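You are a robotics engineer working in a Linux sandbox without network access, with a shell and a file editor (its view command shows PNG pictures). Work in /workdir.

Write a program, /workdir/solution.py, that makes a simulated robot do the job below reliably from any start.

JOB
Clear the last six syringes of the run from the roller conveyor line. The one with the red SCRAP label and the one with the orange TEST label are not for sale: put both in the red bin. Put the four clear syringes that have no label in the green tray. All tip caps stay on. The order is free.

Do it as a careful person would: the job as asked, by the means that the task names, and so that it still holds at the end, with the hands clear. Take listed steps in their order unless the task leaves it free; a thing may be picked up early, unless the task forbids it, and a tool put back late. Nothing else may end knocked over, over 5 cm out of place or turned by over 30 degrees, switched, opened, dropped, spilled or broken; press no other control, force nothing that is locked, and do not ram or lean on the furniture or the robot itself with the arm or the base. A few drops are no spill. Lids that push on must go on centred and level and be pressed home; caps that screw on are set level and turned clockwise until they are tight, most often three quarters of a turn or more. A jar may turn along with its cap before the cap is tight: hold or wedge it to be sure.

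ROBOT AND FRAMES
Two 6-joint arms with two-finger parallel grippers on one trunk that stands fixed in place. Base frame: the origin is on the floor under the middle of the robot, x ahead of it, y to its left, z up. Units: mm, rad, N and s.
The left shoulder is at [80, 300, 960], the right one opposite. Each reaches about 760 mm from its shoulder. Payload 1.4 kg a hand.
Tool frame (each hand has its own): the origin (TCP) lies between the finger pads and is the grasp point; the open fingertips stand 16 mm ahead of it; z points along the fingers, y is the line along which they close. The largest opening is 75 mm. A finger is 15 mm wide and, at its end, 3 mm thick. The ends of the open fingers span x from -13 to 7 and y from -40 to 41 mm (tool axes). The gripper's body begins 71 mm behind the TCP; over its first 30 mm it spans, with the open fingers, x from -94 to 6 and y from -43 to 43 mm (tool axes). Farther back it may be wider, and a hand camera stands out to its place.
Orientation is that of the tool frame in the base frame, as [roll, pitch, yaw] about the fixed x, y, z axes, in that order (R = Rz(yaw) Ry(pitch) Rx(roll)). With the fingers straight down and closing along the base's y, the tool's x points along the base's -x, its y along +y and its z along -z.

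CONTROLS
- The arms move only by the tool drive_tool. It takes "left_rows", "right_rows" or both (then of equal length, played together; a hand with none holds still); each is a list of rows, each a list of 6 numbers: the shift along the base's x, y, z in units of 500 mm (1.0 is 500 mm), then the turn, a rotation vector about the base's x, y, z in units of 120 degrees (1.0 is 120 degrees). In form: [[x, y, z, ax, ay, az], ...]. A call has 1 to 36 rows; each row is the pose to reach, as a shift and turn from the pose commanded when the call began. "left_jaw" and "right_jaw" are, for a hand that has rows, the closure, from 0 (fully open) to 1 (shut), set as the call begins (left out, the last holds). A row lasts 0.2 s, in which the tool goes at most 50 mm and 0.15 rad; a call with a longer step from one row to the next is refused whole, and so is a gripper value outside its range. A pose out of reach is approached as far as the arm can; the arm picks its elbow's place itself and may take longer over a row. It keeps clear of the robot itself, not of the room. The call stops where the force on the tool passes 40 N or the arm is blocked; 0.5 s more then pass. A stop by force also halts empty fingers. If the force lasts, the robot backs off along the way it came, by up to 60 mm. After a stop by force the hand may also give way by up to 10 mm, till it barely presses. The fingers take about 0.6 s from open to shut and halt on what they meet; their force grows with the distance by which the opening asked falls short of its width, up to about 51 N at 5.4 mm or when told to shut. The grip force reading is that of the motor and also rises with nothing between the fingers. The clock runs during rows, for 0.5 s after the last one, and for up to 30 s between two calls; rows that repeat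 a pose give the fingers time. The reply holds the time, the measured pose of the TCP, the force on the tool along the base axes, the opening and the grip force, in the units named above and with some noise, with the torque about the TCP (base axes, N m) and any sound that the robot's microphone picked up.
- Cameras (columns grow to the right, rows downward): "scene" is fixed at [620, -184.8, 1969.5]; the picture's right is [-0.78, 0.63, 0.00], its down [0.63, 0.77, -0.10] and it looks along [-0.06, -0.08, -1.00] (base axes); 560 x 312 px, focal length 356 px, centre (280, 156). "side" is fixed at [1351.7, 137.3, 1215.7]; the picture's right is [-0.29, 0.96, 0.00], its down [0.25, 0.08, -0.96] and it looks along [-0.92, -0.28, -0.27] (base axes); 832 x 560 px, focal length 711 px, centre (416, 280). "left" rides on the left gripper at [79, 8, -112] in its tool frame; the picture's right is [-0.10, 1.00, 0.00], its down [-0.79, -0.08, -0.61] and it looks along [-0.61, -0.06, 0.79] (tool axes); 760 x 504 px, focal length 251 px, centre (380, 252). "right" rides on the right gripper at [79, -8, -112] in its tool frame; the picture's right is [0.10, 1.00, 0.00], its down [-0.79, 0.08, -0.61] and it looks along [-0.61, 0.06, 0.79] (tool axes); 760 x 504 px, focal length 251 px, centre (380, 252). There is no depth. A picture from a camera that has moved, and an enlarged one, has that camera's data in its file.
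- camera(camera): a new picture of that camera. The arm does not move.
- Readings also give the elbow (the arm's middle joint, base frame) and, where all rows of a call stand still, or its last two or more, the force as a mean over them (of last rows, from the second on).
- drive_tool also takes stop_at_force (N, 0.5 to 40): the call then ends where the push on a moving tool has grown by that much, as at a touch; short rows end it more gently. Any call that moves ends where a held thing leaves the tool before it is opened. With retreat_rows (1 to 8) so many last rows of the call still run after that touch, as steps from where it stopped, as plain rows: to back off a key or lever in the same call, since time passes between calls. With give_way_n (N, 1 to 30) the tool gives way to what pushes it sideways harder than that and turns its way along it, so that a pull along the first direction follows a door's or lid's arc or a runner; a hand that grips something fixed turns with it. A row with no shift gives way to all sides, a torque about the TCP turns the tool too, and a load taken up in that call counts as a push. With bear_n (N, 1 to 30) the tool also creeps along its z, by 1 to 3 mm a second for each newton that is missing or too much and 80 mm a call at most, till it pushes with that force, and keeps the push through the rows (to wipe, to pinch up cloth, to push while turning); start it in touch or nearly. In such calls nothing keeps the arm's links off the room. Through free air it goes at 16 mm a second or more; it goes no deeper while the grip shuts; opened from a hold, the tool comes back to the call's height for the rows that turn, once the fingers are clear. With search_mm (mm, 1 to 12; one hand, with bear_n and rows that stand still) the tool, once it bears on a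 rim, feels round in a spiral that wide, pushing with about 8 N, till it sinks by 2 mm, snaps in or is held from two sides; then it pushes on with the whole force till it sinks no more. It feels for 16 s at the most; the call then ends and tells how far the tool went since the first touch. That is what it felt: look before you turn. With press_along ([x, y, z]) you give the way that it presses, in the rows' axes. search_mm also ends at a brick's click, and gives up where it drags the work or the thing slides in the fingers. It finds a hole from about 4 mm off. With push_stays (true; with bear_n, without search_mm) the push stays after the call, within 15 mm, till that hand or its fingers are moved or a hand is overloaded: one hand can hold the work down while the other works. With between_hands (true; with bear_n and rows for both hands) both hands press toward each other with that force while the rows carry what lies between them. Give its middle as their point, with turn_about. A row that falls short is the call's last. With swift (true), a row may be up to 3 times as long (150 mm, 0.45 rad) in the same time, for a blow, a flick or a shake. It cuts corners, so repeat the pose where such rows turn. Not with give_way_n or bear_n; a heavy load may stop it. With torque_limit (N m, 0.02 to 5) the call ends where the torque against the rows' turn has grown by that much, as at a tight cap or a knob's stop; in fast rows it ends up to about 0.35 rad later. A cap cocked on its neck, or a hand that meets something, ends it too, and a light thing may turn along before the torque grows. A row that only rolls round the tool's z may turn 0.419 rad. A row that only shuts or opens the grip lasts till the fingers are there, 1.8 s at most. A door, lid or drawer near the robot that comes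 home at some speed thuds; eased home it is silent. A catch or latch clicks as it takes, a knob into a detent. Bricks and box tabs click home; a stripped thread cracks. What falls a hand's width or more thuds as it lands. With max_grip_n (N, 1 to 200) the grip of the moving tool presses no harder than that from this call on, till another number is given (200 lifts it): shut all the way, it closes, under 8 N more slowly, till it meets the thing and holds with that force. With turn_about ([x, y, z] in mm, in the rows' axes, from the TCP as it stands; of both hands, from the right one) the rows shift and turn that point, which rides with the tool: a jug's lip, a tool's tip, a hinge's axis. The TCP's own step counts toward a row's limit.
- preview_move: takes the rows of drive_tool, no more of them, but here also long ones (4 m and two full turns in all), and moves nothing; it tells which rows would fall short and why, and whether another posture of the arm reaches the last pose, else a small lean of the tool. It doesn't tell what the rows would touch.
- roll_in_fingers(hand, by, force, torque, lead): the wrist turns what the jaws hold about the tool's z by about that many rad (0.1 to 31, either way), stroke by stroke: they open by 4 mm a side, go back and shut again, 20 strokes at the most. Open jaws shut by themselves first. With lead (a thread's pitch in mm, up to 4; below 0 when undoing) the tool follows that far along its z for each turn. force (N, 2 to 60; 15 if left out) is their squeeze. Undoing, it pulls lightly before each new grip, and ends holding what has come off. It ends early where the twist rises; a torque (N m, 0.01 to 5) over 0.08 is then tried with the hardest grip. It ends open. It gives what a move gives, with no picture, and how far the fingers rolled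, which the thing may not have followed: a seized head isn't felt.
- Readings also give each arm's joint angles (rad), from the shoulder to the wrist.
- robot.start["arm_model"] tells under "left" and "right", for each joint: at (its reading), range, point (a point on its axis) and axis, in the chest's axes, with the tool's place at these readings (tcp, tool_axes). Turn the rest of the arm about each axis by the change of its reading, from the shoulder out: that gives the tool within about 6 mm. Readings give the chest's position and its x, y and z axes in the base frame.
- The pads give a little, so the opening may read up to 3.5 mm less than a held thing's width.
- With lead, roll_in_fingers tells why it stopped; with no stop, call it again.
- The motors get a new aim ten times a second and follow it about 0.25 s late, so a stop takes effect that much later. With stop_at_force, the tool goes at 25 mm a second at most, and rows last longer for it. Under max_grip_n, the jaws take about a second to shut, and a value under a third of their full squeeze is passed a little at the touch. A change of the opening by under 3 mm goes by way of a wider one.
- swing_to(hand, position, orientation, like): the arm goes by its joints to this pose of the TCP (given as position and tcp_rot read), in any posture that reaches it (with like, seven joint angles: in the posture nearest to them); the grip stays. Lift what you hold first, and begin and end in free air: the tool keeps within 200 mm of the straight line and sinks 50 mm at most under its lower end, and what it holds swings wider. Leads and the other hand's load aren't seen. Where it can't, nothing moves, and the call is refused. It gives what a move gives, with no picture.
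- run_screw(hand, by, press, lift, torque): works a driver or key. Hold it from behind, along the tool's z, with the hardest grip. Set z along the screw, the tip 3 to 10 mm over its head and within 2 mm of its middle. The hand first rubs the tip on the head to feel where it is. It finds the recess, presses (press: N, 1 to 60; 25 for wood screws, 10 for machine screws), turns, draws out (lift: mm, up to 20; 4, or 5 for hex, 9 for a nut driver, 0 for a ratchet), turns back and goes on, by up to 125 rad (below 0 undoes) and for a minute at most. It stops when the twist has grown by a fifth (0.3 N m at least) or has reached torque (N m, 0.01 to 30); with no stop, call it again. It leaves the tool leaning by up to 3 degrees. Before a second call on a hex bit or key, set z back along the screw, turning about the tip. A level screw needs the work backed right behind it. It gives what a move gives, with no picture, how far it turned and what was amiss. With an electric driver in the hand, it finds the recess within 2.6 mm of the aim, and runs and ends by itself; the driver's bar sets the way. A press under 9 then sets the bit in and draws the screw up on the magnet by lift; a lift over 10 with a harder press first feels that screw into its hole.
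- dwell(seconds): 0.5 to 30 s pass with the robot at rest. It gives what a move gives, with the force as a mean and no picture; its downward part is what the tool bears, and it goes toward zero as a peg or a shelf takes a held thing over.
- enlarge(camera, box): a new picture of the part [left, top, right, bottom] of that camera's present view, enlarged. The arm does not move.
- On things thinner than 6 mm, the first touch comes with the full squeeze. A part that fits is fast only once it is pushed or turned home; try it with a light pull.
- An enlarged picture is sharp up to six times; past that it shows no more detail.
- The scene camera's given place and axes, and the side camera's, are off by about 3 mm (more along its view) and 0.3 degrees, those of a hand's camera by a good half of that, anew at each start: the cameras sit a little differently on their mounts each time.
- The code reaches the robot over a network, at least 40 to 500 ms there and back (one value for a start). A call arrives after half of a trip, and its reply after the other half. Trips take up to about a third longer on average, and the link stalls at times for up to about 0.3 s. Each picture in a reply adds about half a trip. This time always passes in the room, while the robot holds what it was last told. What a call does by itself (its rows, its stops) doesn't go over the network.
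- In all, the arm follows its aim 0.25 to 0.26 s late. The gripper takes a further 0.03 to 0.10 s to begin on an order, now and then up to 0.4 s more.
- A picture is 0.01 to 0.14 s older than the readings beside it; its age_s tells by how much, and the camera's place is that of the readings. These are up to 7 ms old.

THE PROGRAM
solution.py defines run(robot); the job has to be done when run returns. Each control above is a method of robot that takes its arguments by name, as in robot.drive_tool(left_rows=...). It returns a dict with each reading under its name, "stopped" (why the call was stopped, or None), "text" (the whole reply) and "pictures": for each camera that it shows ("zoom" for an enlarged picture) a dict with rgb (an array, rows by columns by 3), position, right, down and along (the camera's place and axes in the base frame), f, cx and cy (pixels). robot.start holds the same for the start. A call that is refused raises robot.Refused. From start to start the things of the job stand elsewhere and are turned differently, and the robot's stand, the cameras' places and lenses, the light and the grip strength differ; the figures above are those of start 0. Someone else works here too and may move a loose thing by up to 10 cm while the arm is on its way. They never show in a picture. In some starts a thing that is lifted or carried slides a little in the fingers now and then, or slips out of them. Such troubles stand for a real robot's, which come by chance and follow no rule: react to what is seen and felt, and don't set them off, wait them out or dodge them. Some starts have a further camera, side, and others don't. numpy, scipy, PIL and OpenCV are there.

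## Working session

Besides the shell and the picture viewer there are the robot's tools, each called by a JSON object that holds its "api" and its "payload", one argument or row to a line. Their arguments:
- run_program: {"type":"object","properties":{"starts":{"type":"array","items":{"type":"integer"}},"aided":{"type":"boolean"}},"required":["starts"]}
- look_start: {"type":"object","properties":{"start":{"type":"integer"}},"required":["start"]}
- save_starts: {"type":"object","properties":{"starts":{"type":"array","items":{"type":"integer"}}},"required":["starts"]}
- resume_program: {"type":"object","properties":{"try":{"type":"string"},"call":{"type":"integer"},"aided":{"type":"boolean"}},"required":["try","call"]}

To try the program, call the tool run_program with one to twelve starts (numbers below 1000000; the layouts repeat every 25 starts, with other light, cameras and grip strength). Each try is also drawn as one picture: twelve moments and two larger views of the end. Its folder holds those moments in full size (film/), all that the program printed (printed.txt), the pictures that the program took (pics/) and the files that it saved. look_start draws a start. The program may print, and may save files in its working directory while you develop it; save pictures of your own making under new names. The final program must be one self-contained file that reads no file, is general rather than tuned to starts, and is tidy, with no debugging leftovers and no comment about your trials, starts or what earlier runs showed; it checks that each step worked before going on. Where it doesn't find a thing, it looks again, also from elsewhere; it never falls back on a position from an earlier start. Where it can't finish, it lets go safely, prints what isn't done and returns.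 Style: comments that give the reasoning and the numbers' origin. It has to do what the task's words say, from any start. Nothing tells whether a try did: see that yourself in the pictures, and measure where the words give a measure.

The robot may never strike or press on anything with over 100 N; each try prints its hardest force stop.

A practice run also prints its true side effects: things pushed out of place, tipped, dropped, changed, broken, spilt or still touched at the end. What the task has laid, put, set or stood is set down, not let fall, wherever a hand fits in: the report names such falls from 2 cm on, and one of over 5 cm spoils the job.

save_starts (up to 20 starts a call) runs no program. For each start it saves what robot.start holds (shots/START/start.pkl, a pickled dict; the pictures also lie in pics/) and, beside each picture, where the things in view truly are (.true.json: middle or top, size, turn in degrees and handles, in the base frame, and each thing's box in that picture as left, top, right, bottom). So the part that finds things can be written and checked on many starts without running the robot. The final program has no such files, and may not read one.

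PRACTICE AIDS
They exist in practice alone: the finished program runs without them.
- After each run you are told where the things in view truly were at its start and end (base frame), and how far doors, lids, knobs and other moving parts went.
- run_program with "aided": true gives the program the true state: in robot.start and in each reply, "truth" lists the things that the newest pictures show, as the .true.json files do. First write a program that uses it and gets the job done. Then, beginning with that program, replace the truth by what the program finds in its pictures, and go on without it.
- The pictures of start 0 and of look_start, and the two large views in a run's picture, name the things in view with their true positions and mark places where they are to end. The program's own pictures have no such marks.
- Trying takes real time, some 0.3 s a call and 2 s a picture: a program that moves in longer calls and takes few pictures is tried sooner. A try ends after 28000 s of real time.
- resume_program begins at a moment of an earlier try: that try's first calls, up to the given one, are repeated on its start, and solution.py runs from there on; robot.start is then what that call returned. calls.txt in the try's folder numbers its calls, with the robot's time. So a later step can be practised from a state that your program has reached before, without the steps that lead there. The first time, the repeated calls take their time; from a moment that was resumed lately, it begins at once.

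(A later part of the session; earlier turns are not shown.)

```bash
cd /workdir; cat src/c_vision.py src/d_cell.py
```

```text
# ---------------------------------------------------------------- pictures

LIGHT, BLUE, GREEN, RED = range(4)      # the channels of View.features
ANY = 4                                 # stands for a change of either sign in any of them


class View:
    """A picture with its camera."""

    def __init__(self, picture):
        axes = np.column_stack([picture[key] for key in ("right", "down", "along")])
        self.camera = pose(Rotation.from_matrix(axes).as_matrix(), picture["position"])
        self.f = picture["f"]
        self.centre = np.array([picture["cx"], picture["cy"]]) - 0.5    # arrays index pixel middles
        self.rgb = picture["rgb"]
        self.size = np.array(self.rgb.shape[1::-1])
        self.hidden = np.zeros(self.rgb.shape[:2], bool)    # where the ground is known to be covered
        # Logarithms turn contrasts into differences that do not depend on the exposure; the
        # offset keeps the grain of black parts small. Barrels and both labels are light in the
        # red channel, where the rollers are dark.
        r, g, b = cv2.split(np.log(cv2.GaussianBlur(np.float32(self.rgb), (0, 0), 0.7) + 25))
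        self.features = cv2.merge([r, b, np.minimum(g - r, g - b), r - np.maximum(g, b)])

    @property
    def eye(self):
        return self.camera[:3, 3]

    def depth(self, points):
        return (points - self.eye) @ self.camera[:3, 2]

    def pixels(self, points):
        local = (points - self.eye) @ self.camera[:3, :3]
        return self.centre + self.f * local[..., :2] / np.maximum(local[..., 2:], 1.0)

    def shows(self, points, border=0):
        px = self.pixels(points)
        return (self.depth(points) > 15) & np.all((px >= border) & (px <= self.size - 1 - border), -1)

    def on_plane(self, px, z):
        rays = np.insert((px - self.centre) / self.f, 2, 1.0, -1) @ self.camera[:3, :3].T
        return self.eye + rays * (z - self.eye[2]) / rays[..., 2:]


def sample(image, px):
    px = np.float32(px)
    return cv2.remap(image, px[..., 0], px[..., 1], cv2.INTER_LINEAR, borderMode=cv2.BORDER_REPLICATE)


@dataclass
class Edges:
    """Points at which a model expects an edge, with the edge's normal in the picture. A step has
    `gain` x `channel` higher on the inner side; a ridge is a thin light line of that half width."""
    points: np.ndarray
    normals: np.ndarray
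    channel: np.ndarray
    gain: np.ndarray
    ridge: np.ndarray

    @staticmethod
    def along(view, corners, spacing, channel, gain, ridge=0.0):
        """Edges along a line that runs clockwise round its thing in the picture, `spacing` px apart."""
        fine = polyline(corners, 0.5)
        steps = np.diff(view.pixels(fine), axis=0)
        length = np.linalg.norm(steps, axis=1) * view.shows(fine[1:], 3)
        marks = np.flatnonzero(np.diff(np.cumsum(length) // spacing, prepend=0))
        normals = steps[marks] @ [[0, -1], [1, 0]] / length[marks, None]
        same = np.ones(len(marks))
        return Edges(fine[marks], normals, np.full(len(marks), channel), gain * same,
                     ridge * view.f / view.depth(fine[marks]))

    @staticmethod
    def joined(parts):
        return Edges(*(np.concatenate(v) for v in zip(*(vars(part).values() for part in parts))))

    def only(self, chosen):
        return Edges(*(v[chosen] for v in vars(self).values()))


def silhouette(view, points):
    """The closed, clockwise line of those points of a convex solid that bound it in the picture."""
    points = points[view.depth(points) > 15]
    if len(points) < 3:
        return points[:0]
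    order = cv2.convexHull(np.float32(view.pixels(points)), returnPoints=False).ravel()
    return points[np.append(order, order[0])]


def painted(view, things):
    """A picture of which thing (1, 2, ...; each a list of convex solids) covers each pixel."""
    image = np.zeros(view.size[::-1], np.uint8)
    for number, solids in enumerate(things, 1):
        for solid in solids:
            line = silhouette(view, solid)
            if len(line):
                cv2.fillConvexPoly(image, np.int32(np.round(view.pixels(line) * 4)), number, shift=2)
    return image


def look_up(image, px):
    px = np.clip(np.round(px).astype(int), 0, np.array(image.shape[1::-1]) - 1)
    return image[px[..., 1], px[..., 0]]


def covered(view, solids):
    """The pixels that these solids may cover, with a border of 3 px."""
    return cv2.dilate(painted(view, [solids]), np.ones((7, 7))) > 0


def uncovered(view, solids):
    """A filter that drops the edges which these solids may cover."""
    hidden = covered(view, solids)
    return lambda edges: edges and edges.only(~look_up(hidden, view.pixels(edges.points)))


def outlines(view, things, spacing=6):
    """The visible outlines of things, each given as (convex solids, channel, gain)."""
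    things = sorted(things, key=lambda thing: -np.linalg.norm(thing[0][0].mean(0) - view.eye))
    owner = painted(view, [thing[0] for thing in things])
    parts = []
    for number, (solids, channel, gain) in enumerate(things, 1):
        for solid in solids:
            line = silhouette(view, solid)
            if len(line):
                edges = Edges.along(view, line, spacing, channel, gain)
                px, out = view.pixels(edges.points), 2.5 * edges.normals
                parts.append(edges.only((look_up(owner, px - out) == number) & (look_up(owner, px + out) < number)))
    return Edges.joined(parts) if parts else None


def revolved(T, profile):
    """A convex solid of revolution about T's x axis, from (x, radius) pairs."""
    angles = np.arange(24) * 15 * DEG
    return carry(T, np.array([(x, r * np.cos(a), r * np.sin(a)) for x, r in profile for a in angles]))


# Barrel with its shoulder, tip cap, and flange with the plunger's disc; x points to the cap.
SYRINGE_PARTS = (((-66, BARREL_R), (30, BARREL_R), (34.5, 7.5), (37.5, 4.5)),
                 ((37.5, 4.2), (72, 3.1), (HALF_LENGTH, 1.8)),
                 ((-HALF_LENGTH, 12), (-68, FLANGE_R), (-65.5, FLANGE_R)))


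def syringe_solids(T):
    return [revolved(T, part) for part in SYRINGE_PARTS]


def rollers(line, first, last):
    """These rollers, as things for `outlines`: blue, with black gaps between them."""
    profile = ((-ROLLER_HALF, 9), (1.5 - ROLLER_HALF, ROLLER_R), (ROLLER_HALF - 1.5, ROLLER_R), (ROLLER_HALF, 9))
    return [([revolved(line @ level(0, k * PITCH, 0, 0), profile)], BLUE, 4.0) for k in range(first, last + 1)]


def hand_solids(T, opening):
    """Both fingers in convex slices, and the gripper's body. In pictures the gap between the
    fingers is 1.6 mm wider than the opening reads."""
    solids = [np.array(list(itertools.product((-94, 12), (-46, 46), (-58, -100))), float)]
    for side, i in itertools.product((-1, 1), range(len(FINGER_Z) - 1)):
        solids.append(np.array([(x[k], side * (opening / 2 + 0.8 + out * FINGER_THICK[k]), FINGER_Z[k])
                                for k in (i, i + 1) for x in (FINGER_FRONT, FINGER_BACK) for out in (0, 1)]))
    return [carry(T, solid) for solid in solids]


def rounded(size, inset, z):
    """A closed line `inset` mm inside a box's outer wall; the corners have a radius of 8 mm."""
    angles = np.linspace(0, np.pi / 2, 5)
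    arcs = [np.c_[sx * (size[0] / 2 - 8) + (8 - inset) * np.cos(angles + k * np.pi / 2),
                  sy * (size[1] / 2 - 8) + (8 - inset) * np.sin(angles + k * np.pi / 2), np.full(5, z)]
            for k, (sx, sy) in enumerate(((1, 1), (-1, 1), (-1, -1), (1, -1)))]
    return np.concatenate(arcs + [arcs[0][:1]])


def box_solid(T, box):
    return carry(T, np.concatenate([polyline(rounded(box.size, 0, z), 12) for z in (0, box.size[2] - 0.5)]))


def box_edges(view, T, box, spacing=6):
    """A box's outline against the table, and the light tops of its rim and of the tray's ribs.
    The outline's foot is left out, since the steel table mirrors the wall there."""
    line = silhouette(view, box_solid(T, box))
    if not len(line):
        return None
    outline = Edges.along(view, line, spacing / 2, box.channel, 1.4 / box.tint)
    parts = [outline.only(place_in(T, outline.points)[:, 2] > 0.3 * box.size[2])]
    ridges = [rounded(box.size, WALL / 2, box.size[2])]
    if box is TRAY:
        ridges += [np.array([[-RIB_HALF, y, RIB_TOP], [RIB_HALF, y, RIB_TOP]]) for y in (-LANE, 0, LANE)]
    ridges = Edges.joined([Edges.along(view, carry(T, ridge), spacing, LIGHT, 6.0, WALL / 2) for ridge in ridges])
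    # Where the rim borders on the table, glare may make it the darker of the two.
    inside = cv2.distanceTransform(painted(view, [[line]]), cv2.DIST_L2, 3)
    return Edges.joined(parts + [ridges.only(look_up(inside, view.pixels(ridges.points)) > ridges.ridge + 3)])


def responses(view, edges, reach):
    """How much the picture looks like each edge, 0 to 1, at offsets of -reach to reach px along
    its normal. Values saturate, so that a glint counts no more than a plain clear edge."""
    pad = 8
    offsets = np.arange(-reach - pad, reach + pad + 1)
    px = view.pixels(edges.points)[:, None] + offsets[:, None] * edges.normals[:, None]
    sideways = edges.normals[:, None] @ [[0, 1], [-1, 0]]
    profile = sum(sample(view.features, px + k * sideways) for k in (-1.5, 0, 1.5)) / 3
    rows, at = np.arange(len(px))[:, None], np.arange(pad, len(offsets) - pad)
    width = np.clip(np.round(edges.ridge + 1.5).astype(int), 2, pad)[:, None]
    inner, outer = profile[rows, at - width], profile[rows, at + width]
    ridge = profile[rows, at] - (inner + outer) / 2 - abs(inner - outer) / 3
    change = np.where(edges.ridge[:, None, None] > 0, ridge, profile[rows, at - 1] - profile[rows, at + 1])
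    # The tray's green is pale, so it counts four times.
    change = np.dstack([change, np.linalg.norm(change * [1, 1, 4, 1], axis=-1)])[rows[:, 0], :, edges.channel]
    return np.tanh(np.maximum(change * edges.gain[:, None], 0))


@dataclass
class Fit:
    move: np.ndarray    # takes the model from where it was expected to where the picture shows it
    support: float      # the share of the model's edges that are then found in place
    weakest: float      # the same share, among the edges that pin down the least certain motion


def twists(shifts=(), turns=()):
    """The ways in which a model may be off, as one standard deviation each: shifts in mm and
    rotation vectors in rad."""
    return np.array([[*v, 0, 0, 0] for v in shifts] + [[0, 0, 0, *v] for v in turns], float)


def coarse_step(response, slope, random):
    """The motion that puts the most edges on strong responses, by a random search that narrows."""
    rows, reach, count = np.arange(len(slope)), response.shape[1] // 2, slope.shape[1]
    tries = random.normal(size=(3000, count))
    for blur in reach / np.array([7, 10, 14, 20, 28]):
        soft = cv2.GaussianBlur(np.pad(response, ((0, 0), (1, 1))), (int(3 * blur) * 2 + 3, 1), blur)
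        soft -= soft.mean(1, keepdims=True)
        soft[:, [0, -1]] = 0
        score = soft[rows, np.clip(np.round(tries @ slope.T).astype(int) + reach + 1, 0, 2 * reach + 2)].mean(1)
        best = tries[np.argsort(-score * np.exp(-np.sum(tries ** 2, 1) / 80))[:30]]
        jitter = np.linalg.cholesky(np.linalg.inv(slope.T @ slope / len(rows) + blur ** 2 * np.eye(count)))
        scattered = np.repeat(best, 40, 0) + 0.5 * blur * random.normal(size=(1200, count)) @ jitter.T
        tries = np.concatenate([best, scattered])
    return tries[0]


def fine_step(response, slope, amounts, step):
    """Robust least squares from `step` on, held toward zero amounts; also which edges are in place."""
    rows, reach = np.arange(len(slope)), response.shape[1] // 2
    offsets = np.arange(-reach, reach + 1)
    for window in (3.0, 2.0, 1.5, 1.5):
        weight = response ** 3 * np.exp(-0.5 * ((offsets - (slope @ step)[:, None]) / window) ** 2)
        peak = np.clip(weight.argmax(1), 2, 2 * reach - 2)
        near = peak[:, None] + np.arange(-2, 3)
        local = np.take_along_axis(response, near, 1) ** 3 + 1e-9
        found = np.sum(local * offsets[near], 1) / local.sum(1)
        # Neighbouring edges share their errors, so each counts as if it were 2 px uncertain.
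        trust = response[rows, peak] * np.exp(-0.5 * ((found - slope @ step) / window) ** 2) / 2.0 ** 2
        step = np.linalg.solve(slope.T @ (trust[:, None] * slope) + np.eye(len(step)),
                               slope.T @ (trust * found) - amounts)
    return step, (response[rows, peak] > 0.25) & (abs(found - slope @ step) < 1.5)


def fit_edges(view, edges_at, freedom, pivot, restarts=0):
    """Move a model until its edges lie on those of the picture.

    edges_at(move) gives the edges of the moved model, and `freedom` the twists (about `pivot`)
    that are allowed. A coarse search over the whole freedom comes first, so that the least squares
    do not settle on a neighbouring roller or rib. A poor fit is begun anew from other poses."""
    random, ones = np.random.default_rng(0), np.eye(len(freedom))

    def motion(amounts):
        twist = amounts @ freedom
        R = turn(twist[3:])
        return pose(R, pivot + twist[:3] - R @ pivot)

    def fit_from(amounts):
        for is_first in (True, False, False):
            edges = edges_at(motion(amounts))
            if edges is None or len(edges.points) < 20:
                return Fit(np.eye(4), 0.0, 0.0)
            # By how many pixels each edge moves along its normal, for each twist.
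            moved = np.array([view.pixels(carry(motion(0.01 * one), edges.points)) for one in ones])
            slope = np.sum((moved - view.pixels(edges.points)) * edges.normals, -1).T / 0.01
            reach = int(np.clip(2.5 * np.percentile(np.linalg.norm(slope, axis=1), 92) + 6, 8, 60))
            response = responses(view, edges, reach if is_first else 8)
            step = coarse_step(response, slope, random) if is_first else np.zeros(len(ones))
            step, in_place = fine_step(response, slope, amounts, step)
            amounts = amounts + step
        # A box that has slid lengthwise still matches along its sides; only its ends tell.
        shares = eigh(*(part.T @ part + 4 * ones for part in (slope[in_place], slope)), eigvals_only=True)
        return Fit(motion(amounts), in_place.mean(), shares.min())

    best = fit_from(np.zeros(len(ones)))
    for spread in np.linspace(1, 3, restarts):
        if best.support > 0.85 and best.weakest > 0.3:
            break
        best = max(best, fit_from(random.normal(0, spread, len(ones))), key=lambda fit: fit.support + fit.weakest / 4)
    return best


# ---------------------------------------------------------------- what is known of the cell

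@dataclass(frozen=True)
class Box:
    name: str
    size: tuple
    channel: int
    tint: float     # how far its colour channel lies above that of the grey table


TRAY = Box("green tray", TRAY_SIZE, GREEN, 0.14)
BIN = Box("red bin", BIN_SIZE, RED, 0.6)
LINE = Box("conveyor", (2 * LINE_HALF, np.inf, LINE_TOP - TABLE_Z), BLUE, 0.25)


def radius_at(x):
    """A syringe's radius, x mm from its middle toward the cap."""
    return np.select([x < -HALF_LENGTH, x < -65, x < 35, x < HALF_LENGTH], [0, FLANGE_R, BARREL_R, 4], 0)


@dataclass(eq=False)
class Syringe:
    pose: np.ndarray    # at mid-length, x toward the cap
    labelled: bool

    @property
    def box(self):
        return BIN if self.labelled else TRAY

    def coincides(self, other):
        """Whether most of this barrel lies where the other syringe is."""
        barrel = place_in(other.pose, carry(self.pose, np.outer(np.linspace(-65, 35, 11), [1, 0, 0])))
        return np.mean((abs(barrel[:, 0]) < HALF_LENGTH) & (abs(barrel[:, 1]) < 1.5 * BARREL_R)) > 0.5

    def blocks(self):
        z, slope = self.pose[2, 3], self.pose[2, 0]
        return [block(self.pose, x, 0, half, radius_at(x), z + slope * x + abs(slope) * half + radius_at(x))
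                for x, half in ((-70, 5), (-39, 26), (12, 26), (56, 19))]


class Cell:
    """The conveyor's frame (x along a roller to the table, y along the line), the boxes' poses and the syringes."""

    def __init__(self, line=None, blocked=()):
        self.line, self.boxes, self.syringes = line, {}, []
        self.blocked = list(blocked)    # places where something unseen stopped a syringe on its way down

    @property
    def complete(self):
        return self.line is not None and len(self.boxes) == 2

    def blocks(self, without=None):
        if not self.complete:
            return [block(np.eye(4), 0, 0, 2000, 2000, TABLE_Z + BIN_SIZE[2])]
        # The rollers' crowns are left out: the fingertips are meant to touch them.
        found = [block(self.line, side * (LINE_HALF + inner) / 2, 0, (LINE_HALF - inner) / 2, 900, top)
                 for side in (-1, 1) for inner, top in ((GAP_HALF, RAIL_TOP), (RAIL_HALF, LINE_TOP))]
        found.append(block(self.line, 0, 0, LINE_HALF, 900, ROLLER_Z - 4))
        return found + self.box_parts() + [part for s in self.syringes if s is not without for part in s.blocks()]

    def box_parts(self):
        ribs = [block(self.boxes[TRAY], 0, y, RIB_HALF, WALL / 2, TABLE_Z + RIB_TOP) for y in (-LANE, 0, LANE)]
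        return ribs + [wall for box, T in self.boxes.items() for wall in box_blocks(T, box.size)]

    def beyond(self, box, points):
        """How far points lie outside a box's walls, seen from above; negative inside."""
        return (abs(place_in(self.boxes[box], points)[..., :2]) - np.array(box.size[:2]) / 2).max(-1)

    def box_round(self, point):
        return next((box for box in self.boxes if self.beyond(box, point) < 0), None)

    def over_line(self, points):
        return abs(place_in(self.line, points)[..., 0]) < LINE_HALF

    def within_bounds(self, points):
        """Where a syringe can have got to: the conveyor, and the table round the boxes."""
        return self.over_line(points) | (np.minimum(self.beyond(TRAY, points), self.beyond(BIN, points)) < 160)

    def in_valley(self, T):
        return bool(self.over_line(T[:3, 3])) and abs(T[2, 3] - VALLEY_Z) < 0.01

    def crowd(self, spots, radius):
        """How many syringes or blocked places lie within that radius of each spot."""
        places = [s.pose[:3, 3] for s in self.syringes] + self.blocked
        return sum(np.linalg.norm(spots[:, :2, 3] - place[:2], axis=1) < radius for place in places)

    def landmark_by(self, syringe):
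        place = syringe.pose[:3, 3]
        return LINE if self.over_line(place) else min(self.boxes, key=lambda box: self.beyond(box, place))

    def is_done(self, syringe):
        ends = carry(syringe.pose, np.outer([-HALF_LENGTH, HALF_LENGTH], [1, 0, 0]))
        return self.beyond(syringe.box, ends).max() < 3 and syringe.pose[2, 3] < TABLE_Z + syringe.box.size[2]

    def resting(self, T, eye):
        """The pose of a syringe that is seen from `eye` as if it were at T, on what lies under it."""
        along = np.arange(-68.0, 69.0, 2.0)
        rays = carry(T, np.outer(along, [1, 0, 0])) - eye
        local = np.linalg.inv(self.line) @ shifted(T, (T[:3, 3] - eye) * (VALLEY_Z - T[2, 3]) / (T[2, 3] - eye[2]))
        is_parallel = abs(local[1, 0]) < np.sin(8 * DEG)
        # Only with its cap over the rail does a syringe sink fully between two rollers.
        if is_parallel and local[0, 0] > 0 and -30 < local[0, 3] < 18:
            return self.line @ level(local[0, 3], (np.floor(local[1, 3] / PITCH) + 0.5) * PITCH, VALLEY_Z - ROLLER_Z, 0)
        supports = self.box_parts() + [
            block(self.line, 0, 0, ROLLER_HALF, 900, VALLEY_Z - BARREL_R if is_parallel else ROLLER_Z + ROLLER_R),
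            block(self.line, (LINE_HALF + GAP_HALF) / 2, 0, (LINE_HALF - GAP_HALF) / 2, 900, RAIL_TOP - 2)]
        heights, slopes = TABLE_Z + LYING, np.linspace(-0.6, 0.6, 121)
        for _ in range(4):
            axis = eye + rays * ((heights - eye[2]) / rays[:, 2])[:, None]
            # It takes the slope that lets its centre of mass sink lowest.
            rise = np.outer(slopes, along - BALANCE)
            sunk = (ground_under(axis, 0, supports) + radius_at(along) - rise).max(1)
            heights = sunk.min() + rise[sunk.argmin()]
        return pose(about(2, heading_of(T)) @ about(1, -np.arctan(slopes[sunk.argmin()])), axis.mean(0))

    def above_covers(self, edges, eye):
        """Those edges on the conveyor that its side covers do not hide from the eye."""
        points, eye = place_in(self.line, edges.points), place_in(self.line, eye)
        part = np.clip((GAP_HALF - np.sign(eye[0]) * points[:, 0]) / np.maximum(abs(eye[0] - points[:, 0]), 1), 0, 1)
        return edges.only(points[:, 2] + part * (eye[2] - points[:, 2]) > LINE_TOP - ROLLER_Z)

    def contrast(self, T):
        """The channel and gain by which a syringe at T stands out from its ground."""
        box = self.box_round(T[:3, 3])
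        if box:
            return box.channel, -1.2 / box.tint
        return (LIGHT, 4.0) if self.in_valley(T) else (ANY, 3.0)

    def fit_syringe(self, view, T, mm, visible=lambda edges: edges):
        """Fit the outline of a syringe that is expected within some `mm` of T."""
        if self.in_valley(T):
            freedom = twists([mm * T[:3, 0], min(0.2 * mm, 1.5) * T[:3, 1]])
        else:
            freedom = twists([mm * T[:3, 0], 0.6 * mm * T[:3, 1], 0.3 * mm * UP],
                             [0.6 * mm * DEG * UP, 0.4 * mm * DEG * T[:3, 1]])
        channel, gain = self.contrast(T)

        def edges_at(move):
            edges = outlines(view, [(syringe_solids(move @ T), channel, gain)], 3)
            if edges and channel == RED:
                # A label does not show against the red bin.
                edges = edges.only(np.digitize(place_in(move @ T, edges.points)[:, 0], LABEL) != 1)
            return visible(edges)

        return fit_edges(view, edges_at, freedom, T[:3, 3])

    def search_syringe(self, view, T, eye, shifts, visible=lambda edges: edges):
        """The support and pose of the best fit from several starts: shifted along the syringe, whose
        straight sides match anywhere, and either way round. A pose in a valley is the likeliest."""
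        best = 0, 0, T
        for shift in shifts:
            for flip in (0, np.pi):
                start = self.resting(T @ level(shift, 0, 0, flip), eye)
                fit = self.fit_syringe(view, start, 7, visible)
                merit = fit.support + fit.weakest / 4 + 0.1 * self.in_valley(start)
                if merit > best[0]:
                    best = merit, fit.support, fit.move @ start
            if best[0] > 1.05:
                break
        return best[1:]
```

```bash
cd /workdir; cat src/e_survey.py src/f_motion.py src/g_plan.py
```

```text
# ---------------------------------------------------------------- finding things from above

# The part of the room that the right arm can work in, with a border (lowest and highest x, y).
AREA = np.array([[0.0, -850.0], [1000.0, 350.0]])


def sharpened(robot, picture, points, zoom=3):
    """The scene camera's picture, larger, with enlarged tiles pasted in wherever these points are."""
    size = np.array(picture["rgb"].shape[1::-1])
    whole = dict(picture, rgb=cv2.resize(picture["rgb"], None, fx=zoom, fy=zoom),
                 **{key: zoom * picture[key] for key in ("f", "cx", "cy")})
    view, tile = View(picture), size // zoom
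    for corner in tile * np.unique(np.minimum(view.pixels(points[view.shows(points)]) // tile, zoom - 1), axis=0):
        part = robot.enlarge(camera="scene", box=[int(v) for v in (*corner, *(corner + tile))])["pictures"]["zoom"]
        scale = whole["f"] / part["f"]
        left, top = np.array([whole["cx"] - scale * part["cx"], whole["cy"] - scale * part["cy"]]) - zoom * corner
        warp = np.array([[scale, 0, left + (scale - 1) / 2], [0, scale, top + (scale - 1) / 2]])
        rgb = cv2.warpAffine(part["rgb"], warp, tuple(map(int, zoom * tile)), borderMode=cv2.BORDER_REPLICATE)
        (x0, y0), (x1, y1) = np.int32([zoom * corner, zoom * (corner + tile)])
        # Each tile has an exposure of its own.
        gain = whole["rgb"][y0:y1, x0:x1].mean((0, 1)) / rgb.mean((0, 1))
        whole["rgb"][y0:y1, x0:x1] = np.clip(rgb * gain, 0, 255)
    return View(whole)


class Plan:
    """A level plane of a view, resampled as a map: columns along x, rows along y."""

    def __init__(self, view, z, cell, area=AREA):
        self.cell = cell
        x, y = np.meshgrid(*(np.arange(low, high, cell) for low, high in area.T))
        self.points = np.stack([x, y, np.full(x.shape, z)], -1)
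        self.px, self.seen = view.pixels(self.points), view.shows(self.points)
        self.features = sample(view.features, self.px)

    def matches(self, image, pattern, radius, headings):
        """How well pattern(x, y), a function of a thing's own axes, fits at each heading and place."""
        n = int(radius / self.cell)
        x, y = np.meshgrid(*[np.arange(-n, n + 1) * self.cell] * 2)
        image = np.float32(image * self.seen)
        kernels = (np.float32(pattern(c * x + s * y, c * y - s * x)) for c, s in zip(np.cos(headings), np.sin(headings)))
        return np.array([cv2.filter2D(image, -1, kernel / kernel[kernel > 0].sum(), borderType=cv2.BORDER_CONSTANT)
                         for kernel in kernels])

    def peak(self, scores, headings):
        at = np.unravel_index(scores.argmax(), scores.shape)
        return scores[at], level(*self.points[at[1:]], headings[at[0]])


def find_box(view, box):
    """The pose of a box, or None: a patch of its colour and size, with none of that colour round it."""
    plan = Plan(view, TABLE_Z + 0.7 * box.size[2], 4.0)
    colour = plan.features[..., box.channel]
    colour = ramp(colour - np.median(colour[plan.seen]), 0.25 * box.tint, 0.75 * box.tint)
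    # Closing bridges the syringes that may lie in it.
    colour = cv2.morphologyEx(colour, cv2.MORPH_CLOSE, cv2.getStructuringElement(cv2.MORPH_ELLIPSE, (9, 9)))

    def pattern(x, y):
        outside = np.maximum(abs(x) - box.size[0] / 2, abs(y) - box.size[1] / 2)
        return (outside < 0) - 1.0 * ((outside >= 0) & (outside < 24))

    headings = np.arange(0, 180, 5) * DEG
    score, T = plan.peak(plan.matches(colour, pattern, 150, headings), headings)
    T[2, 3] = TABLE_Z
    fit = fit_edges(view, lambda move: box_edges(view, move @ T, box, 4),
                    twists(8 * T[:3, :2].T, [5 * DEG * UP]), T[:3, 3])
    return fit.move @ T if score > 0.4 and fit.support > 0.45 else None


def find_line(view, near):
    """The frame of the conveyor by the point `near` on the table's side, or None. Eleven rollers in a row, blue with
    dark gaps, are matched; nothing else in the room has their pitch."""
    plan = Plan(view, ROLLER_Z + 3, 3.0)
    blueness = plan.features[..., BLUE] - plan.features[..., LIGHT]
    stripes = np.clip(blueness - np.median(blueness[plan.seen]), 0, 0.4)

    def pattern(x, y):
        return np.cos(2 * np.pi * y / PITCH) * (abs(x) < ROLLER_HALF) * (abs(y) < 5.5 * PITCH)

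    headings = np.arange(0, 180, 2) * DEG
    score, T = plan.peak(plan.matches(stripes, pattern, 185, headings), headings)
    T[2, 3] = ROLLER_Z
    if place_in(T, near)[0] < 0:
        T = T @ level(0, 0, 0, np.pi)
    # Follow the rollers there in steps, so that the error of the heading cannot add up.
    goal = round(place_in(T, near)[1] / PITCH)
    for step in (0, goal // 2, goal - goal // 2):
        T = T @ level(0, step * PITCH, 0, 0)
        fit = fit_edges(view, lambda move: outlines(view, rollers(move @ T, -10, 10), 4),
                        twists([9 * T[:3, 0], 5 * T[:3, 1]], [1.5 * DEG * UP]), T[:3, 3])
        T = fit.move @ T
    return T if score > 0.025 and fit.support > 0.3 else None


def standing_out(view, cell, before):
    """For each pixel, from 0 to 1, how far it stands out as a syringe would: light on the rollers,
    colourless in a box, and elsewhere different from an earlier view of the cell (if any)."""
    band = carry(cell.line, np.array([(x, y, VALLEY_Z - ROLLER_Z) for x in (-GAP_HALF, GAP_HALF) for y in (-700, 700)]))
    region = painted(view, [[polyline(band[[0, 1, 3, 2]], 40)]] + [[box_solid(T, box)] for box, T in cell.boxes.items()])
    features, image = view.features, np.zeros(region.shape, np.float32)
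    if before is not None:
        # The running median takes out shadows and changes of the exposure.
        change = np.uint8(np.clip(128 + 100 * (features - before.features)[..., :3], 0, 255))
        change = cv2.absdiff(change, cv2.medianBlur(change, 61)).max(-1) / 100
        image = cv2.blur(ramp(change, 0.05, 0.15), (3, 3)) * (region == 0) * ~before.hidden
    light = features[..., LIGHT][region == 1]
    image[region == 1] = ramp(light - np.median(light), 0.2, 0.55) if light.size else 0
    for number, box in enumerate(cell.boxes, 2):
        inside = cv2.erode(np.uint8(region == number), np.ones((5, 5))) > 0
        if inside.any():
            colour, light = features[..., box.channel][inside], features[..., LIGHT][inside]
            # Deep shadows are colourless too, but dark.
            image[inside] = (ramp((np.percentile(colour, 60) - colour) / box.tint, 0.4, 0.8)
                             * ramp(light - np.median(light), -0.7, -0.45))
    return np.float32(image * ~view.hidden)


def spot_syringes(view, cell, before, foot):
    """Scores and rough poses of what looks like a syringe, on a plane between all their heights."""
    plan = Plan(view, 882.0, 2.0)
    image = sample(standing_out(view, cell, before), plan.px)

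    def pattern(x, y):
        outside = abs(y) - radius_at(x)
        return np.select([outside < 0, (outside < 7) & (abs(x) < HALF_LENGTH + 6)], [1.0, -0.8], 0)

    allowed = cell.within_bounds(plan.points) & (np.linalg.norm(plan.points - foot, axis=-1) < FARTHEST)
    headings = np.arange(0, 360, 5) * DEG
    scores = plan.matches(image, pattern, 84, headings) * allowed
    for _ in range(2 * COUNT):
        best, T = plan.peak(scores, headings)
        if best < 0.27:
            return
        # Each pixel counts for one syringe only, or a row of flanges would pass for a further one.
        x, y, _ = place_in(T, plan.points).transpose(2, 0, 1)
        weights = pattern(x, y)
        yield min(best, np.sum(weights * image) / np.sum(weights > 0)), T
        image[(abs(x) < HALF_LENGTH + 3) & (abs(y) < radius_at(0.95 * x) + 2)] = 0
        # Matches that lie along this one are the same syringe again; one across it may be another.
        for score, across in zip(scores, abs(np.sin(headings - heading_of(T)))):
            if across < np.sin(28 * DEG):
                score[(abs(x) < 130) & (abs(y) < 14 + 50 * across)] = 0


def label_share(view, T):
    """The share of the barrel's middle that is red or orange."""
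    x, y = grid(np.arange(-32, 8, 1.5), [-5, -2.5, 0, 2.5, 5])
    points = carry(T, np.c_[x, y, np.sqrt(BARREL_R ** 2 - y ** 2)])
    return float(np.mean(sample(view.features, view.pixels(points)[None])[0, :, RED] > 0.3))


def find_syringes(view, cell, before, foot):
    """The spots at which a syringe's outline is found too, the surest first. Glints on the rollers
    and the edges of the rails pass one of the two tests, but hardly both."""
    found = []
    for score, rough in spot_syringes(view, cell, before, foot):
        if score > 0.25:
            support, T = cell.search_syringe(view, rough, view.eye, [0, -16, 16, -32, 32])
            note("spot", T[:3, 3].round(), round(heading_of(T) / DEG), "%.2f %.2f L%.2f" % (score, support, label_share(view, T)))
            T = cell.resting(T, view.eye)
            if score * support > 0.25 and (support > 0.6 or cell.in_valley(T)):
                found.append((score * support, Syringe(T, label_share(view, T) > 0.15)))
    return [syringe for _, syringe in sorted(found, key=lambda entry: -entry[0])]


# ---------------------------------------------------------------- moving the arm

# Friction holds each joint this far (rad) behind its command, in the way that it last turned;
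# fitted to commanded and read poses.
DEAD_BAND = np.array([2.0, 13.0, 7.0, 5.5, 4.5, 4.0]) / 1000


class Trouble(Exception):
    """Something is not as planned, and the cell has to be looked at again."""


class Arm:
    """The right arm. Its methods take real poses. The readings are off from those by a shift and
    by a twist; the twist comes from sagging joints and so swings round with the first joint."""

    def __init__(self, robot):
        self.robot, self.reach = robot, Reach(robot.start)
        self.shift, self.twist = np.zeros(3), np.eye(3)
        self.note(robot.start)
        self.aim, self.lag = self.reading, np.zeros(6)
        view = View(robot.start["pictures"]["right"])
        self.camera = np.linalg.inv(self.reading) @ view.camera
        self.mount = self.find_mount(view)

    def find_mount(self, view):
        """How far the hand's camera sits from its given place, from where it shows the fingers."""
        def fingers(move):
            edges = outlines(view, [(hand_solids(move @ self.reading, self.width), LIGHT, -5.0)], 4)
            return edges.only(place_in(move @ self.reading, edges.points)[:, 2] > -50)

        fit = fit_edges(view, fingers, twists(2 * np.eye(3)), self.reading[:3, 3])
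        return shifted(np.eye(4), -fit.move[:3, 3] @ self.reading[:3, :3] * (fit.support > 0.4))

    def note(self, reply):
        self.reading = pose(Rotation.from_euler("xyz", reply["right_tcp_rot"]).as_matrix(), reply["right_position"])
        self.width = reply["right_width"]

    def twist_at(self, T):
        swing = about(2, self.reach.bearing(T[..., :3, 3]))
        return swing @ self.twist @ np.swapaxes(swing, -1, -2)

    @property
    def pose(self):
        return pose(self.twist_at(self.reading) @ self.reading[:3, :3], self.reading[:3, 3] + self.shift)

    def is_at(self, T):
        """Take T, as found in a picture, for the tool's real pose."""
        swing = about(2, self.reach.bearing(self.reading[:3, 3]))
        self.twist = swing.T @ T[:3, :3] @ self.reading[:3, :3].T @ swing
        self.shift = T[:3, 3] - self.reading[:3, 3]

    def as_read(self, T):
        return pose(np.swapaxes(self.twist_at(T), -1, -2) @ T[..., :3, :3], T[..., :3, 3] - self.shift)

    def look(self):
        """A new picture from the hand's camera; its given place is also the newest reading."""
        view = View(self.robot.camera(camera="right")["pictures"]["right"])
        self.reading = view.camera @ np.linalg.inv(self.camera)
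        self.place(view)
        return view

    def place(self, view):
        view.camera = self.pose @ self.mount @ self.camera

    def play(self, aims, step=25.0, wait=0, **options):
        """Command these poses in turn, then stay for `wait` rows. A row takes at most `step` mm and
        0.1 rad. Near full stretch a small move whips the elbow round and the hand swings far off
        its readings, so rows are shortened there, as the inverse root of the stretch left."""
        path = [self.aim]
        for aim in self.reach.leaned(np.array(aims), 2.5):
            start = path[-1]
            shift, spin = aim[:3, 3] - start[:3, 3], turn_of(aim[:3, :3] @ start[:3, :3].T)
            parts = np.linspace(0, 1, int(max(4 * np.linalg.norm(shift), 1000 * np.linalg.norm(spin))) + 2)[1:, None]
            path += list(pose(turn(parts * spin) @ start[:3, :3], start[:3, 3] + parts * shift))
        path = np.array(path)
        effort = np.max([np.linalg.norm(np.diff(path[:, :3, 3], axis=0), axis=1) / step,
                         np.linalg.norm(np.diff(path[:, :3, :3], axis=0), axis=(1, 2)) / np.sqrt(2) / 0.1,
                         50 * abs(np.diff(np.maximum(self.reach.joints(path)[1], 3) ** -0.5))], 0).cumsum()
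        marks = np.linspace(0, effort[-1], int(effort[-1]) + 2)[1:-1]
        path = path[[*np.searchsorted(effort, marks) + 1] + [-1] * (1 + wait)]
        for part in np.array_split(path, len(path) // 36 + 1):
            rows = np.c_[(part[:, :3, 3] - self.aim[:3, 3]) / 500,
                         turn_of(part[:, :3, :3] @ self.aim[:3, :3].T) / (120 * DEG)]
            reply = self.robot.drive_tool(right_rows=rows.tolist(), **options)
            self.note(reply)
            for change in np.diff(self.reach.joints(np.array([self.aim, *part]))[0], axis=0):
                self.lag = np.clip(self.lag + change, -DEAD_BAND, DEAD_BAND)
            # A call that ends early or falls short leaves the command where the tool has got to.
            self.aim = self.reading if reply["stopped"] or "out of reach" in reply["text"] else part[-1]
            if reply["stopped"]:
                raise Trouble(f"a move was stopped ({reply['stopped']})")

    def grip(self, opening):
        self.play([self.aim], wait=4, right_jaw=float(np.clip(1 - opening / 75, 0, 1)), max_grip_n=GRIP_FORCE)

    def creep(self, T):
        """A short way to a pose, to within about 2 mm. The command keeps its present lead over the
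        tool, which bears the arm's weight, and crosses the dead band of each joint that turns back."""
        goal, now, aim = self.reach.joints(np.array([*self.reach.leaned(self.as_read(T[None]), 4), self.reading, self.aim]))[0]
        lag = np.clip(self.lag + 4 * (goal - now), -DEAD_BAND, DEAD_BAND)
        change = self.reach.tool(aim + goal - now + lag - self.lag) @ np.linalg.inv(self.reach.tool(aim))
        self.play([change @ self.aim], step=10.0, wait=1)

    def lower(self, T):
        """Down to a pose; tells whether it got there. The joints are soft, so a collision shows
        as a lag long before the force reading tells; short steps keep it to a few newtons."""
        top = self.pose[2, 3] - T[2, 3]
        for height in np.linspace(top, 0, int(abs(top) / 13) + 2)[1:]:
            # A joint that merely sticks comes along at the second attempt.
            for _ in range(2):
                self.creep(shifted(T, height * UP))
                note("down", (self.pose[:3, 3] - T[:3, 3] - height * UP).round(1))
                if self.pose[2, 3] < T[2, 3] + height + 6:
                    break
            else:
                return False
        return True

    def rise(self, height):
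        """Straight up from where the tool is, leaning no more than its reach demands."""
        self.play(self.reach.leaned(shifted(self.reading, np.outer(np.linspace(0, height, 6)[2:], UP)), 6), step=12.0)

    def angles(self, T):
        """The tool's heading (from the bearing of the arm's foot), pitch and roll: see tool_turn."""
        heading, roll, pitch = Rotation.from_matrix(T[:3, :3] @ about(0, np.pi)).as_euler("ZXY")
        return np.array([wrap(heading - self.reach.bearing(T[:3, 3])), -pitch, roll])

    def travel(self, goal, blocks, load=np.zeros((0, 3)), **options):
        """To a pose by way of free air, as low as the blocks allow for the hand and for its load
        (points in the tool frame). The tool leans outward where it could not reach otherwise."""
        start, a, b = self.pose, self.angles(self.pose), self.angles(goal)
        n = int(max(np.linalg.norm(goal[:3, 3] - start[:3, 3]) / 20, np.abs(b - a).max() / 0.08)) + 2
        places, (heading, pitch, roll) = np.linspace(start[:3, 3], goal[:3, 3], n), np.linspace(a, b, n).T
        path = pose(tool_turn(heading + self.reach.bearing(places), pitch, roll), places)
        points = np.concatenate([hand_points(self.width), load])
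        for _ in range(2):
            read = self.reach.leaned(self.as_read(path), SLACK)
            leaned = pose(self.twist_at(path) @ read[:, :3, :3], path[:, :3, 3])
            lift = np.maximum(lift_needed(carry(leaned, points), TRAVEL_GAP, blocks), 0)
            # Rise early and sink late, at no more than 15 mm a row.
            apart = abs(np.subtract.outer(np.arange(n), np.arange(n)))
            path[:, 2, 3] += (lift - 15 * np.maximum(apart - 1, 0)).max(1)
        self.play(self.reach.leaned(self.as_read(path), SLACK), **options)


# ---------------------------------------------------------------- choosing grasps and releases

@dataclass(frozen=True)
class Pinch:
    places: tuple       # where along the syringe, from its middle
    thickness: float    # of what is pinched there
    opening: float      # on the way down
    depth: float        # of the fingertips below the barrel's axis
    press: float        # how far beyond that they are commanded
    roll: float         # the most degrees by which the hand may lean sideways to gain reach


BARREL_PLACES = (-30, -15, 0, 12, 22)
# In a valley the fingertips can get no lower than the crowns of the two rollers, so they are set
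# down on these. With more roll, the lower one would stop short of the barrel's widest part.
IN_VALLEY = Pinch(BARREL_PLACES, 2 * BARREL_R, 34.0, 1.5, 7.0, 7.5)
# Elsewhere they stop half way to the ground; in the tray they must fit between the ribs.
LOOSE = Pinch(BARREL_PLACES, 2 * BARREL_R, 34.0, 4.0, 2.0, 15.0)
IN_TRAY = Pinch(BARREL_PLACES, 2 * BARREL_R, 25.0, 4.0, 2.0, 15.0)
# The cap juts out over the rail, so a leaning hand can get round it. It then bears only the
# syringe's own weight, on a short way to a valley where the barrel can be reached.
BY_CAP = Pinch((52, 58), 7.5, 18.0, 3.0, 6.0, 30.0)
LET_GO_OPENING = 25.0   # 3.5 mm a side off the barrel
HOVER = 45.0            # mm over a grasp, from where the hand's camera checks it
LOAD = np.concatenate([revolved(np.eye(4), [(x, r)])[::3] for x, r in
                       [(-75, 12), (-67, FLANGE_R)] + [(x, BARREL_R) for x in (-50, -30, -10, 10, 30)]
                       + [(x, 4) for x in (45, 60, 75)]])


def spots_in(cell, box, foot):
    """Poses in which a syringe may be laid into a box, and what each costs. The side away from
    the arm's foot is filled first, so that the leaning hand need not reach over the others."""
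    T = cell.boxes[box]
    if box is TRAY:
        # The outer lanes are aimed at 2 mm inward, to give the flange as much room as the barrel.
        x, y, heading = grid([0], [-1.5 * LANE + 2, -0.5 * LANE, 0.5 * LANE, 1.5 * LANE - 2], [0, np.pi])
    else:
        x, y, heading, flip = grid([-5, 0, 5], np.arange(-37.5, 38, 7.5), np.arange(-30, 31, 6) * DEG, [0, np.pi])
        heading = heading + flip
    spots = level(x, y, WALL + LYING, heading)
    room = np.array(box.size[:2]) / 2 - WALL - abs(carry(spots, LOAD)[..., :2]).max(1)
    fits = room.min(1) > (8 if box is BIN else 0)
    spots, room = T @ spots[fits], room[fits]
    cost = 30 * cell.crowd(spots, 0.6 * LANE) - 0.03 * np.linalg.norm(spots[:, :3, 3] - foot, axis=1)
    if box is BIN:
        cost += 0.7 * np.maximum(14 - room, 0).sum(1) + 10 * abs(np.sin(heading_of(spots) - heading_of(T)))
    return spots, cost - cost.min()


def free_valleys(cell, foot):
    """Poses in which a syringe may be laid back on the rollers, and what each costs: best are
    those a little over half the arm's reach away, where any grasp can be made."""
    valley, backward = grid(np.arange(-12, 12) + 0.5, [0, 1])
    # Laid backward, it rests its flange on the rail.
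    spots = cell.line @ level(0, valley * PITCH, VALLEY_Z - ROLLER_Z + 6 * backward, np.pi * backward)
    far = abs(np.linalg.norm(spots[:, :3, 3] - foot, axis=1) - 500)
    return spots, 200 * cell.crowd(spots, 1.5 * PITCH) + 25 * backward + 0.1 * far


def pinches(facing, along, pitch, depth):
    """Tool poses in the frame of a syringe, with the fingertips' lowest corner `depth` mm below
    its axis and `along` mm from its middle."""
    R = tool_turn(facing, pitch, 0)
    corner = TIP + np.multiply.outer(-np.sign(pitch), [FINGER_FRONT[-1], 0, 0])
    return pose(R, np.stack(np.broadcast_arrays(along, 0, -depth), -1) - np.einsum("nij,nj->ni", R, corner))


def rolled(syringes, holds, rolls):
    """Tool poses for every syringe pose, hold and roll about the syringe's axis, in that order."""
    return syringes[:, None, None] @ pose(about(0, rolls), np.zeros(3)) @ holds[:, None]


def reach_cost(arm, tools, rise):
    """Small for poses that are well within reach, also `rise` mm higher; infinite out of reach."""
    slack = np.minimum(*(arm.reach.slack(arm.as_read(shifted(tools, up * UP))) for up in (0, rise)))
    return np.where(slack > 4, 0.5 * np.maximum(SLACK + 6 - slack, 0) + 40 / np.maximum(slack, 4), np.inf)


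def clearance(tools, opening, blocks, at_tips):
    """How far tool poses must rise for the hand to be clear, by `at_tips` mm at the fingertips.
    The tool's turn is known to a few degrees, so the margin grows with the distance from them."""
    points = hand_points(opening)
    margin = at_tips + 0.06 * np.linalg.norm(points - TIP, axis=1)
    return np.concatenate([lift_needed(carry(part, points), margin, blocks)
                           for part in np.array_split(tools, len(tools) // 2000 + 1)])


def releases(arm, cell, place, holds, near=None):
    """For each hold, the best way to lay its syringe down at a place: cost, tool pose and spot.
    The cost is mostly the height in mm from which the syringe has to be let go; if the hand is
    already there, the way from its pose `near` counts too."""
    spots, spot_cost = free_valleys(cell, arm.reach.foot) if place is LINE else spots_in(cell, place, arm.reach.foot)
    rolls = np.arange(-48, 49, 6) * DEG
    tools = rolled(spots, holds, rolls)
    cost = reach_cost(arm, tools, place.size[2] + TRAVEL_GAP) + spot_cost[:, None, None] + 6 * rolls ** 2
    if near is not None:
        cost += 0.05 * np.linalg.norm(tools[..., :2, 3] - near[:2, 3], axis=-1)
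        cost += 4 * np.linalg.norm(tools[..., :3, :3] - near[:3, :3], axis=(-2, -1))
    blocks = cell.blocks()
    lift = np.zeros(cost.shape) + (2.0 if place is LINE else lift_needed(carry(spots, LOAD), 2.0, blocks)[:, None, None])
    # Only the promising poses are worth the test of the whole hand. The fingertips must stay over
    # the tray's ribs: opened within a lane, they would wedge there and lift the tray.
    fair = cost + lift < (cost + lift).min((0, 2), keepdims=True) + 45
    lift[fair] = np.maximum(lift[fair], clearance(tools[fair], LET_GO_OPENING, blocks, 3.5))
    cost = np.where(fair, cost + lift + 2 * np.maximum(lift - 14, 0), np.inf)
    if place is TRAY:
        # The hand's camera has to see the tray past the bin, which may stand right beside it.
        eyes = shifted(tools[fair] @ arm.camera, np.outer(lift[fair], UP))[:, :3, 3]
        sight_lines = np.linspace(eyes, (eyes + cell.boxes[TRAY][:3, 3]) / 2, 6, axis=1)
        cost[fair] += 0.5 * np.maximum(lift_needed(sight_lines, 15.0, [box_block(cell.boxes[BIN], BIN_SIZE)]), 0)
    choices = []
    for hold in range(len(holds)):
        spot, roll = np.unravel_index(cost[:, hold].argmin(), cost[:, hold].shape)
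        choices.append((cost[spot, hold, roll], shifted(tools[spot, hold, roll], lift[spot, hold, roll] * UP), spots[spot]))
    return choices


def choose_grasp(arm, cell, syringe, pinch):
    """The tool pose for picking a syringe up, in its frame, or None. The pitch stays in the hold
    and decides how the hand can lean in the box, so grasp and release are chosen together.
    Beyond 45 degrees of pitch the hand's camera would come down to the conveyor's cover."""
    facing, along, pitch = grid([0, np.pi], pinch.places, np.arange(-45, 21, 7.5) * DEG)
    holds, rolls = pinches(facing, along, pitch, pinch.depth), np.arange(-pinch.roll, pinch.roll + 1, 2.5) * DEG
    tools = rolled(syringe.pose[None], holds, rolls)[0]
    cost = reach_cost(arm, tools, 20) + 2.5 * abs(rolls) / DEG
    cost += (0.004 * (along + 10) ** 2 + 16 * (pitch + 15 * DEG) ** 2)[:, None]
    able = np.isfinite(cost)
    # The conveyor may be touched, but the boxes would be pushed away.
    margin = -0.5 if cell.over_line(syringe.pose[:3, 3]) else 2.5
    hindered = np.maximum(clearance(tools[able], pinch.opening, cell.blocks(syringe), margin), 0)
    cost[able] += np.where(hindered < 12, 10 * hindered, np.inf)
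    best = np.argsort(cost.min(1))[:20]
    best = best[np.isfinite(cost.min(1)[best])]
    if not len(best):
        return None
    choices = releases(arm, cell, LINE if pinch is BY_CAP else syringe.box, holds[best])
    hold = best[np.argmin(cost.min(1)[best] + [min(choice[0], 500) for choice in choices])]
    note("chose", round(along[hold]), round(pitch[hold] / DEG), "yaw", 0, "roll", round(rolls[cost[hold].argmin()] / DEG), "cost %.0f" % cost[hold].min())
    return np.linalg.inv(syringe.pose) @ tools[hold, cost[hold].argmin()]
```

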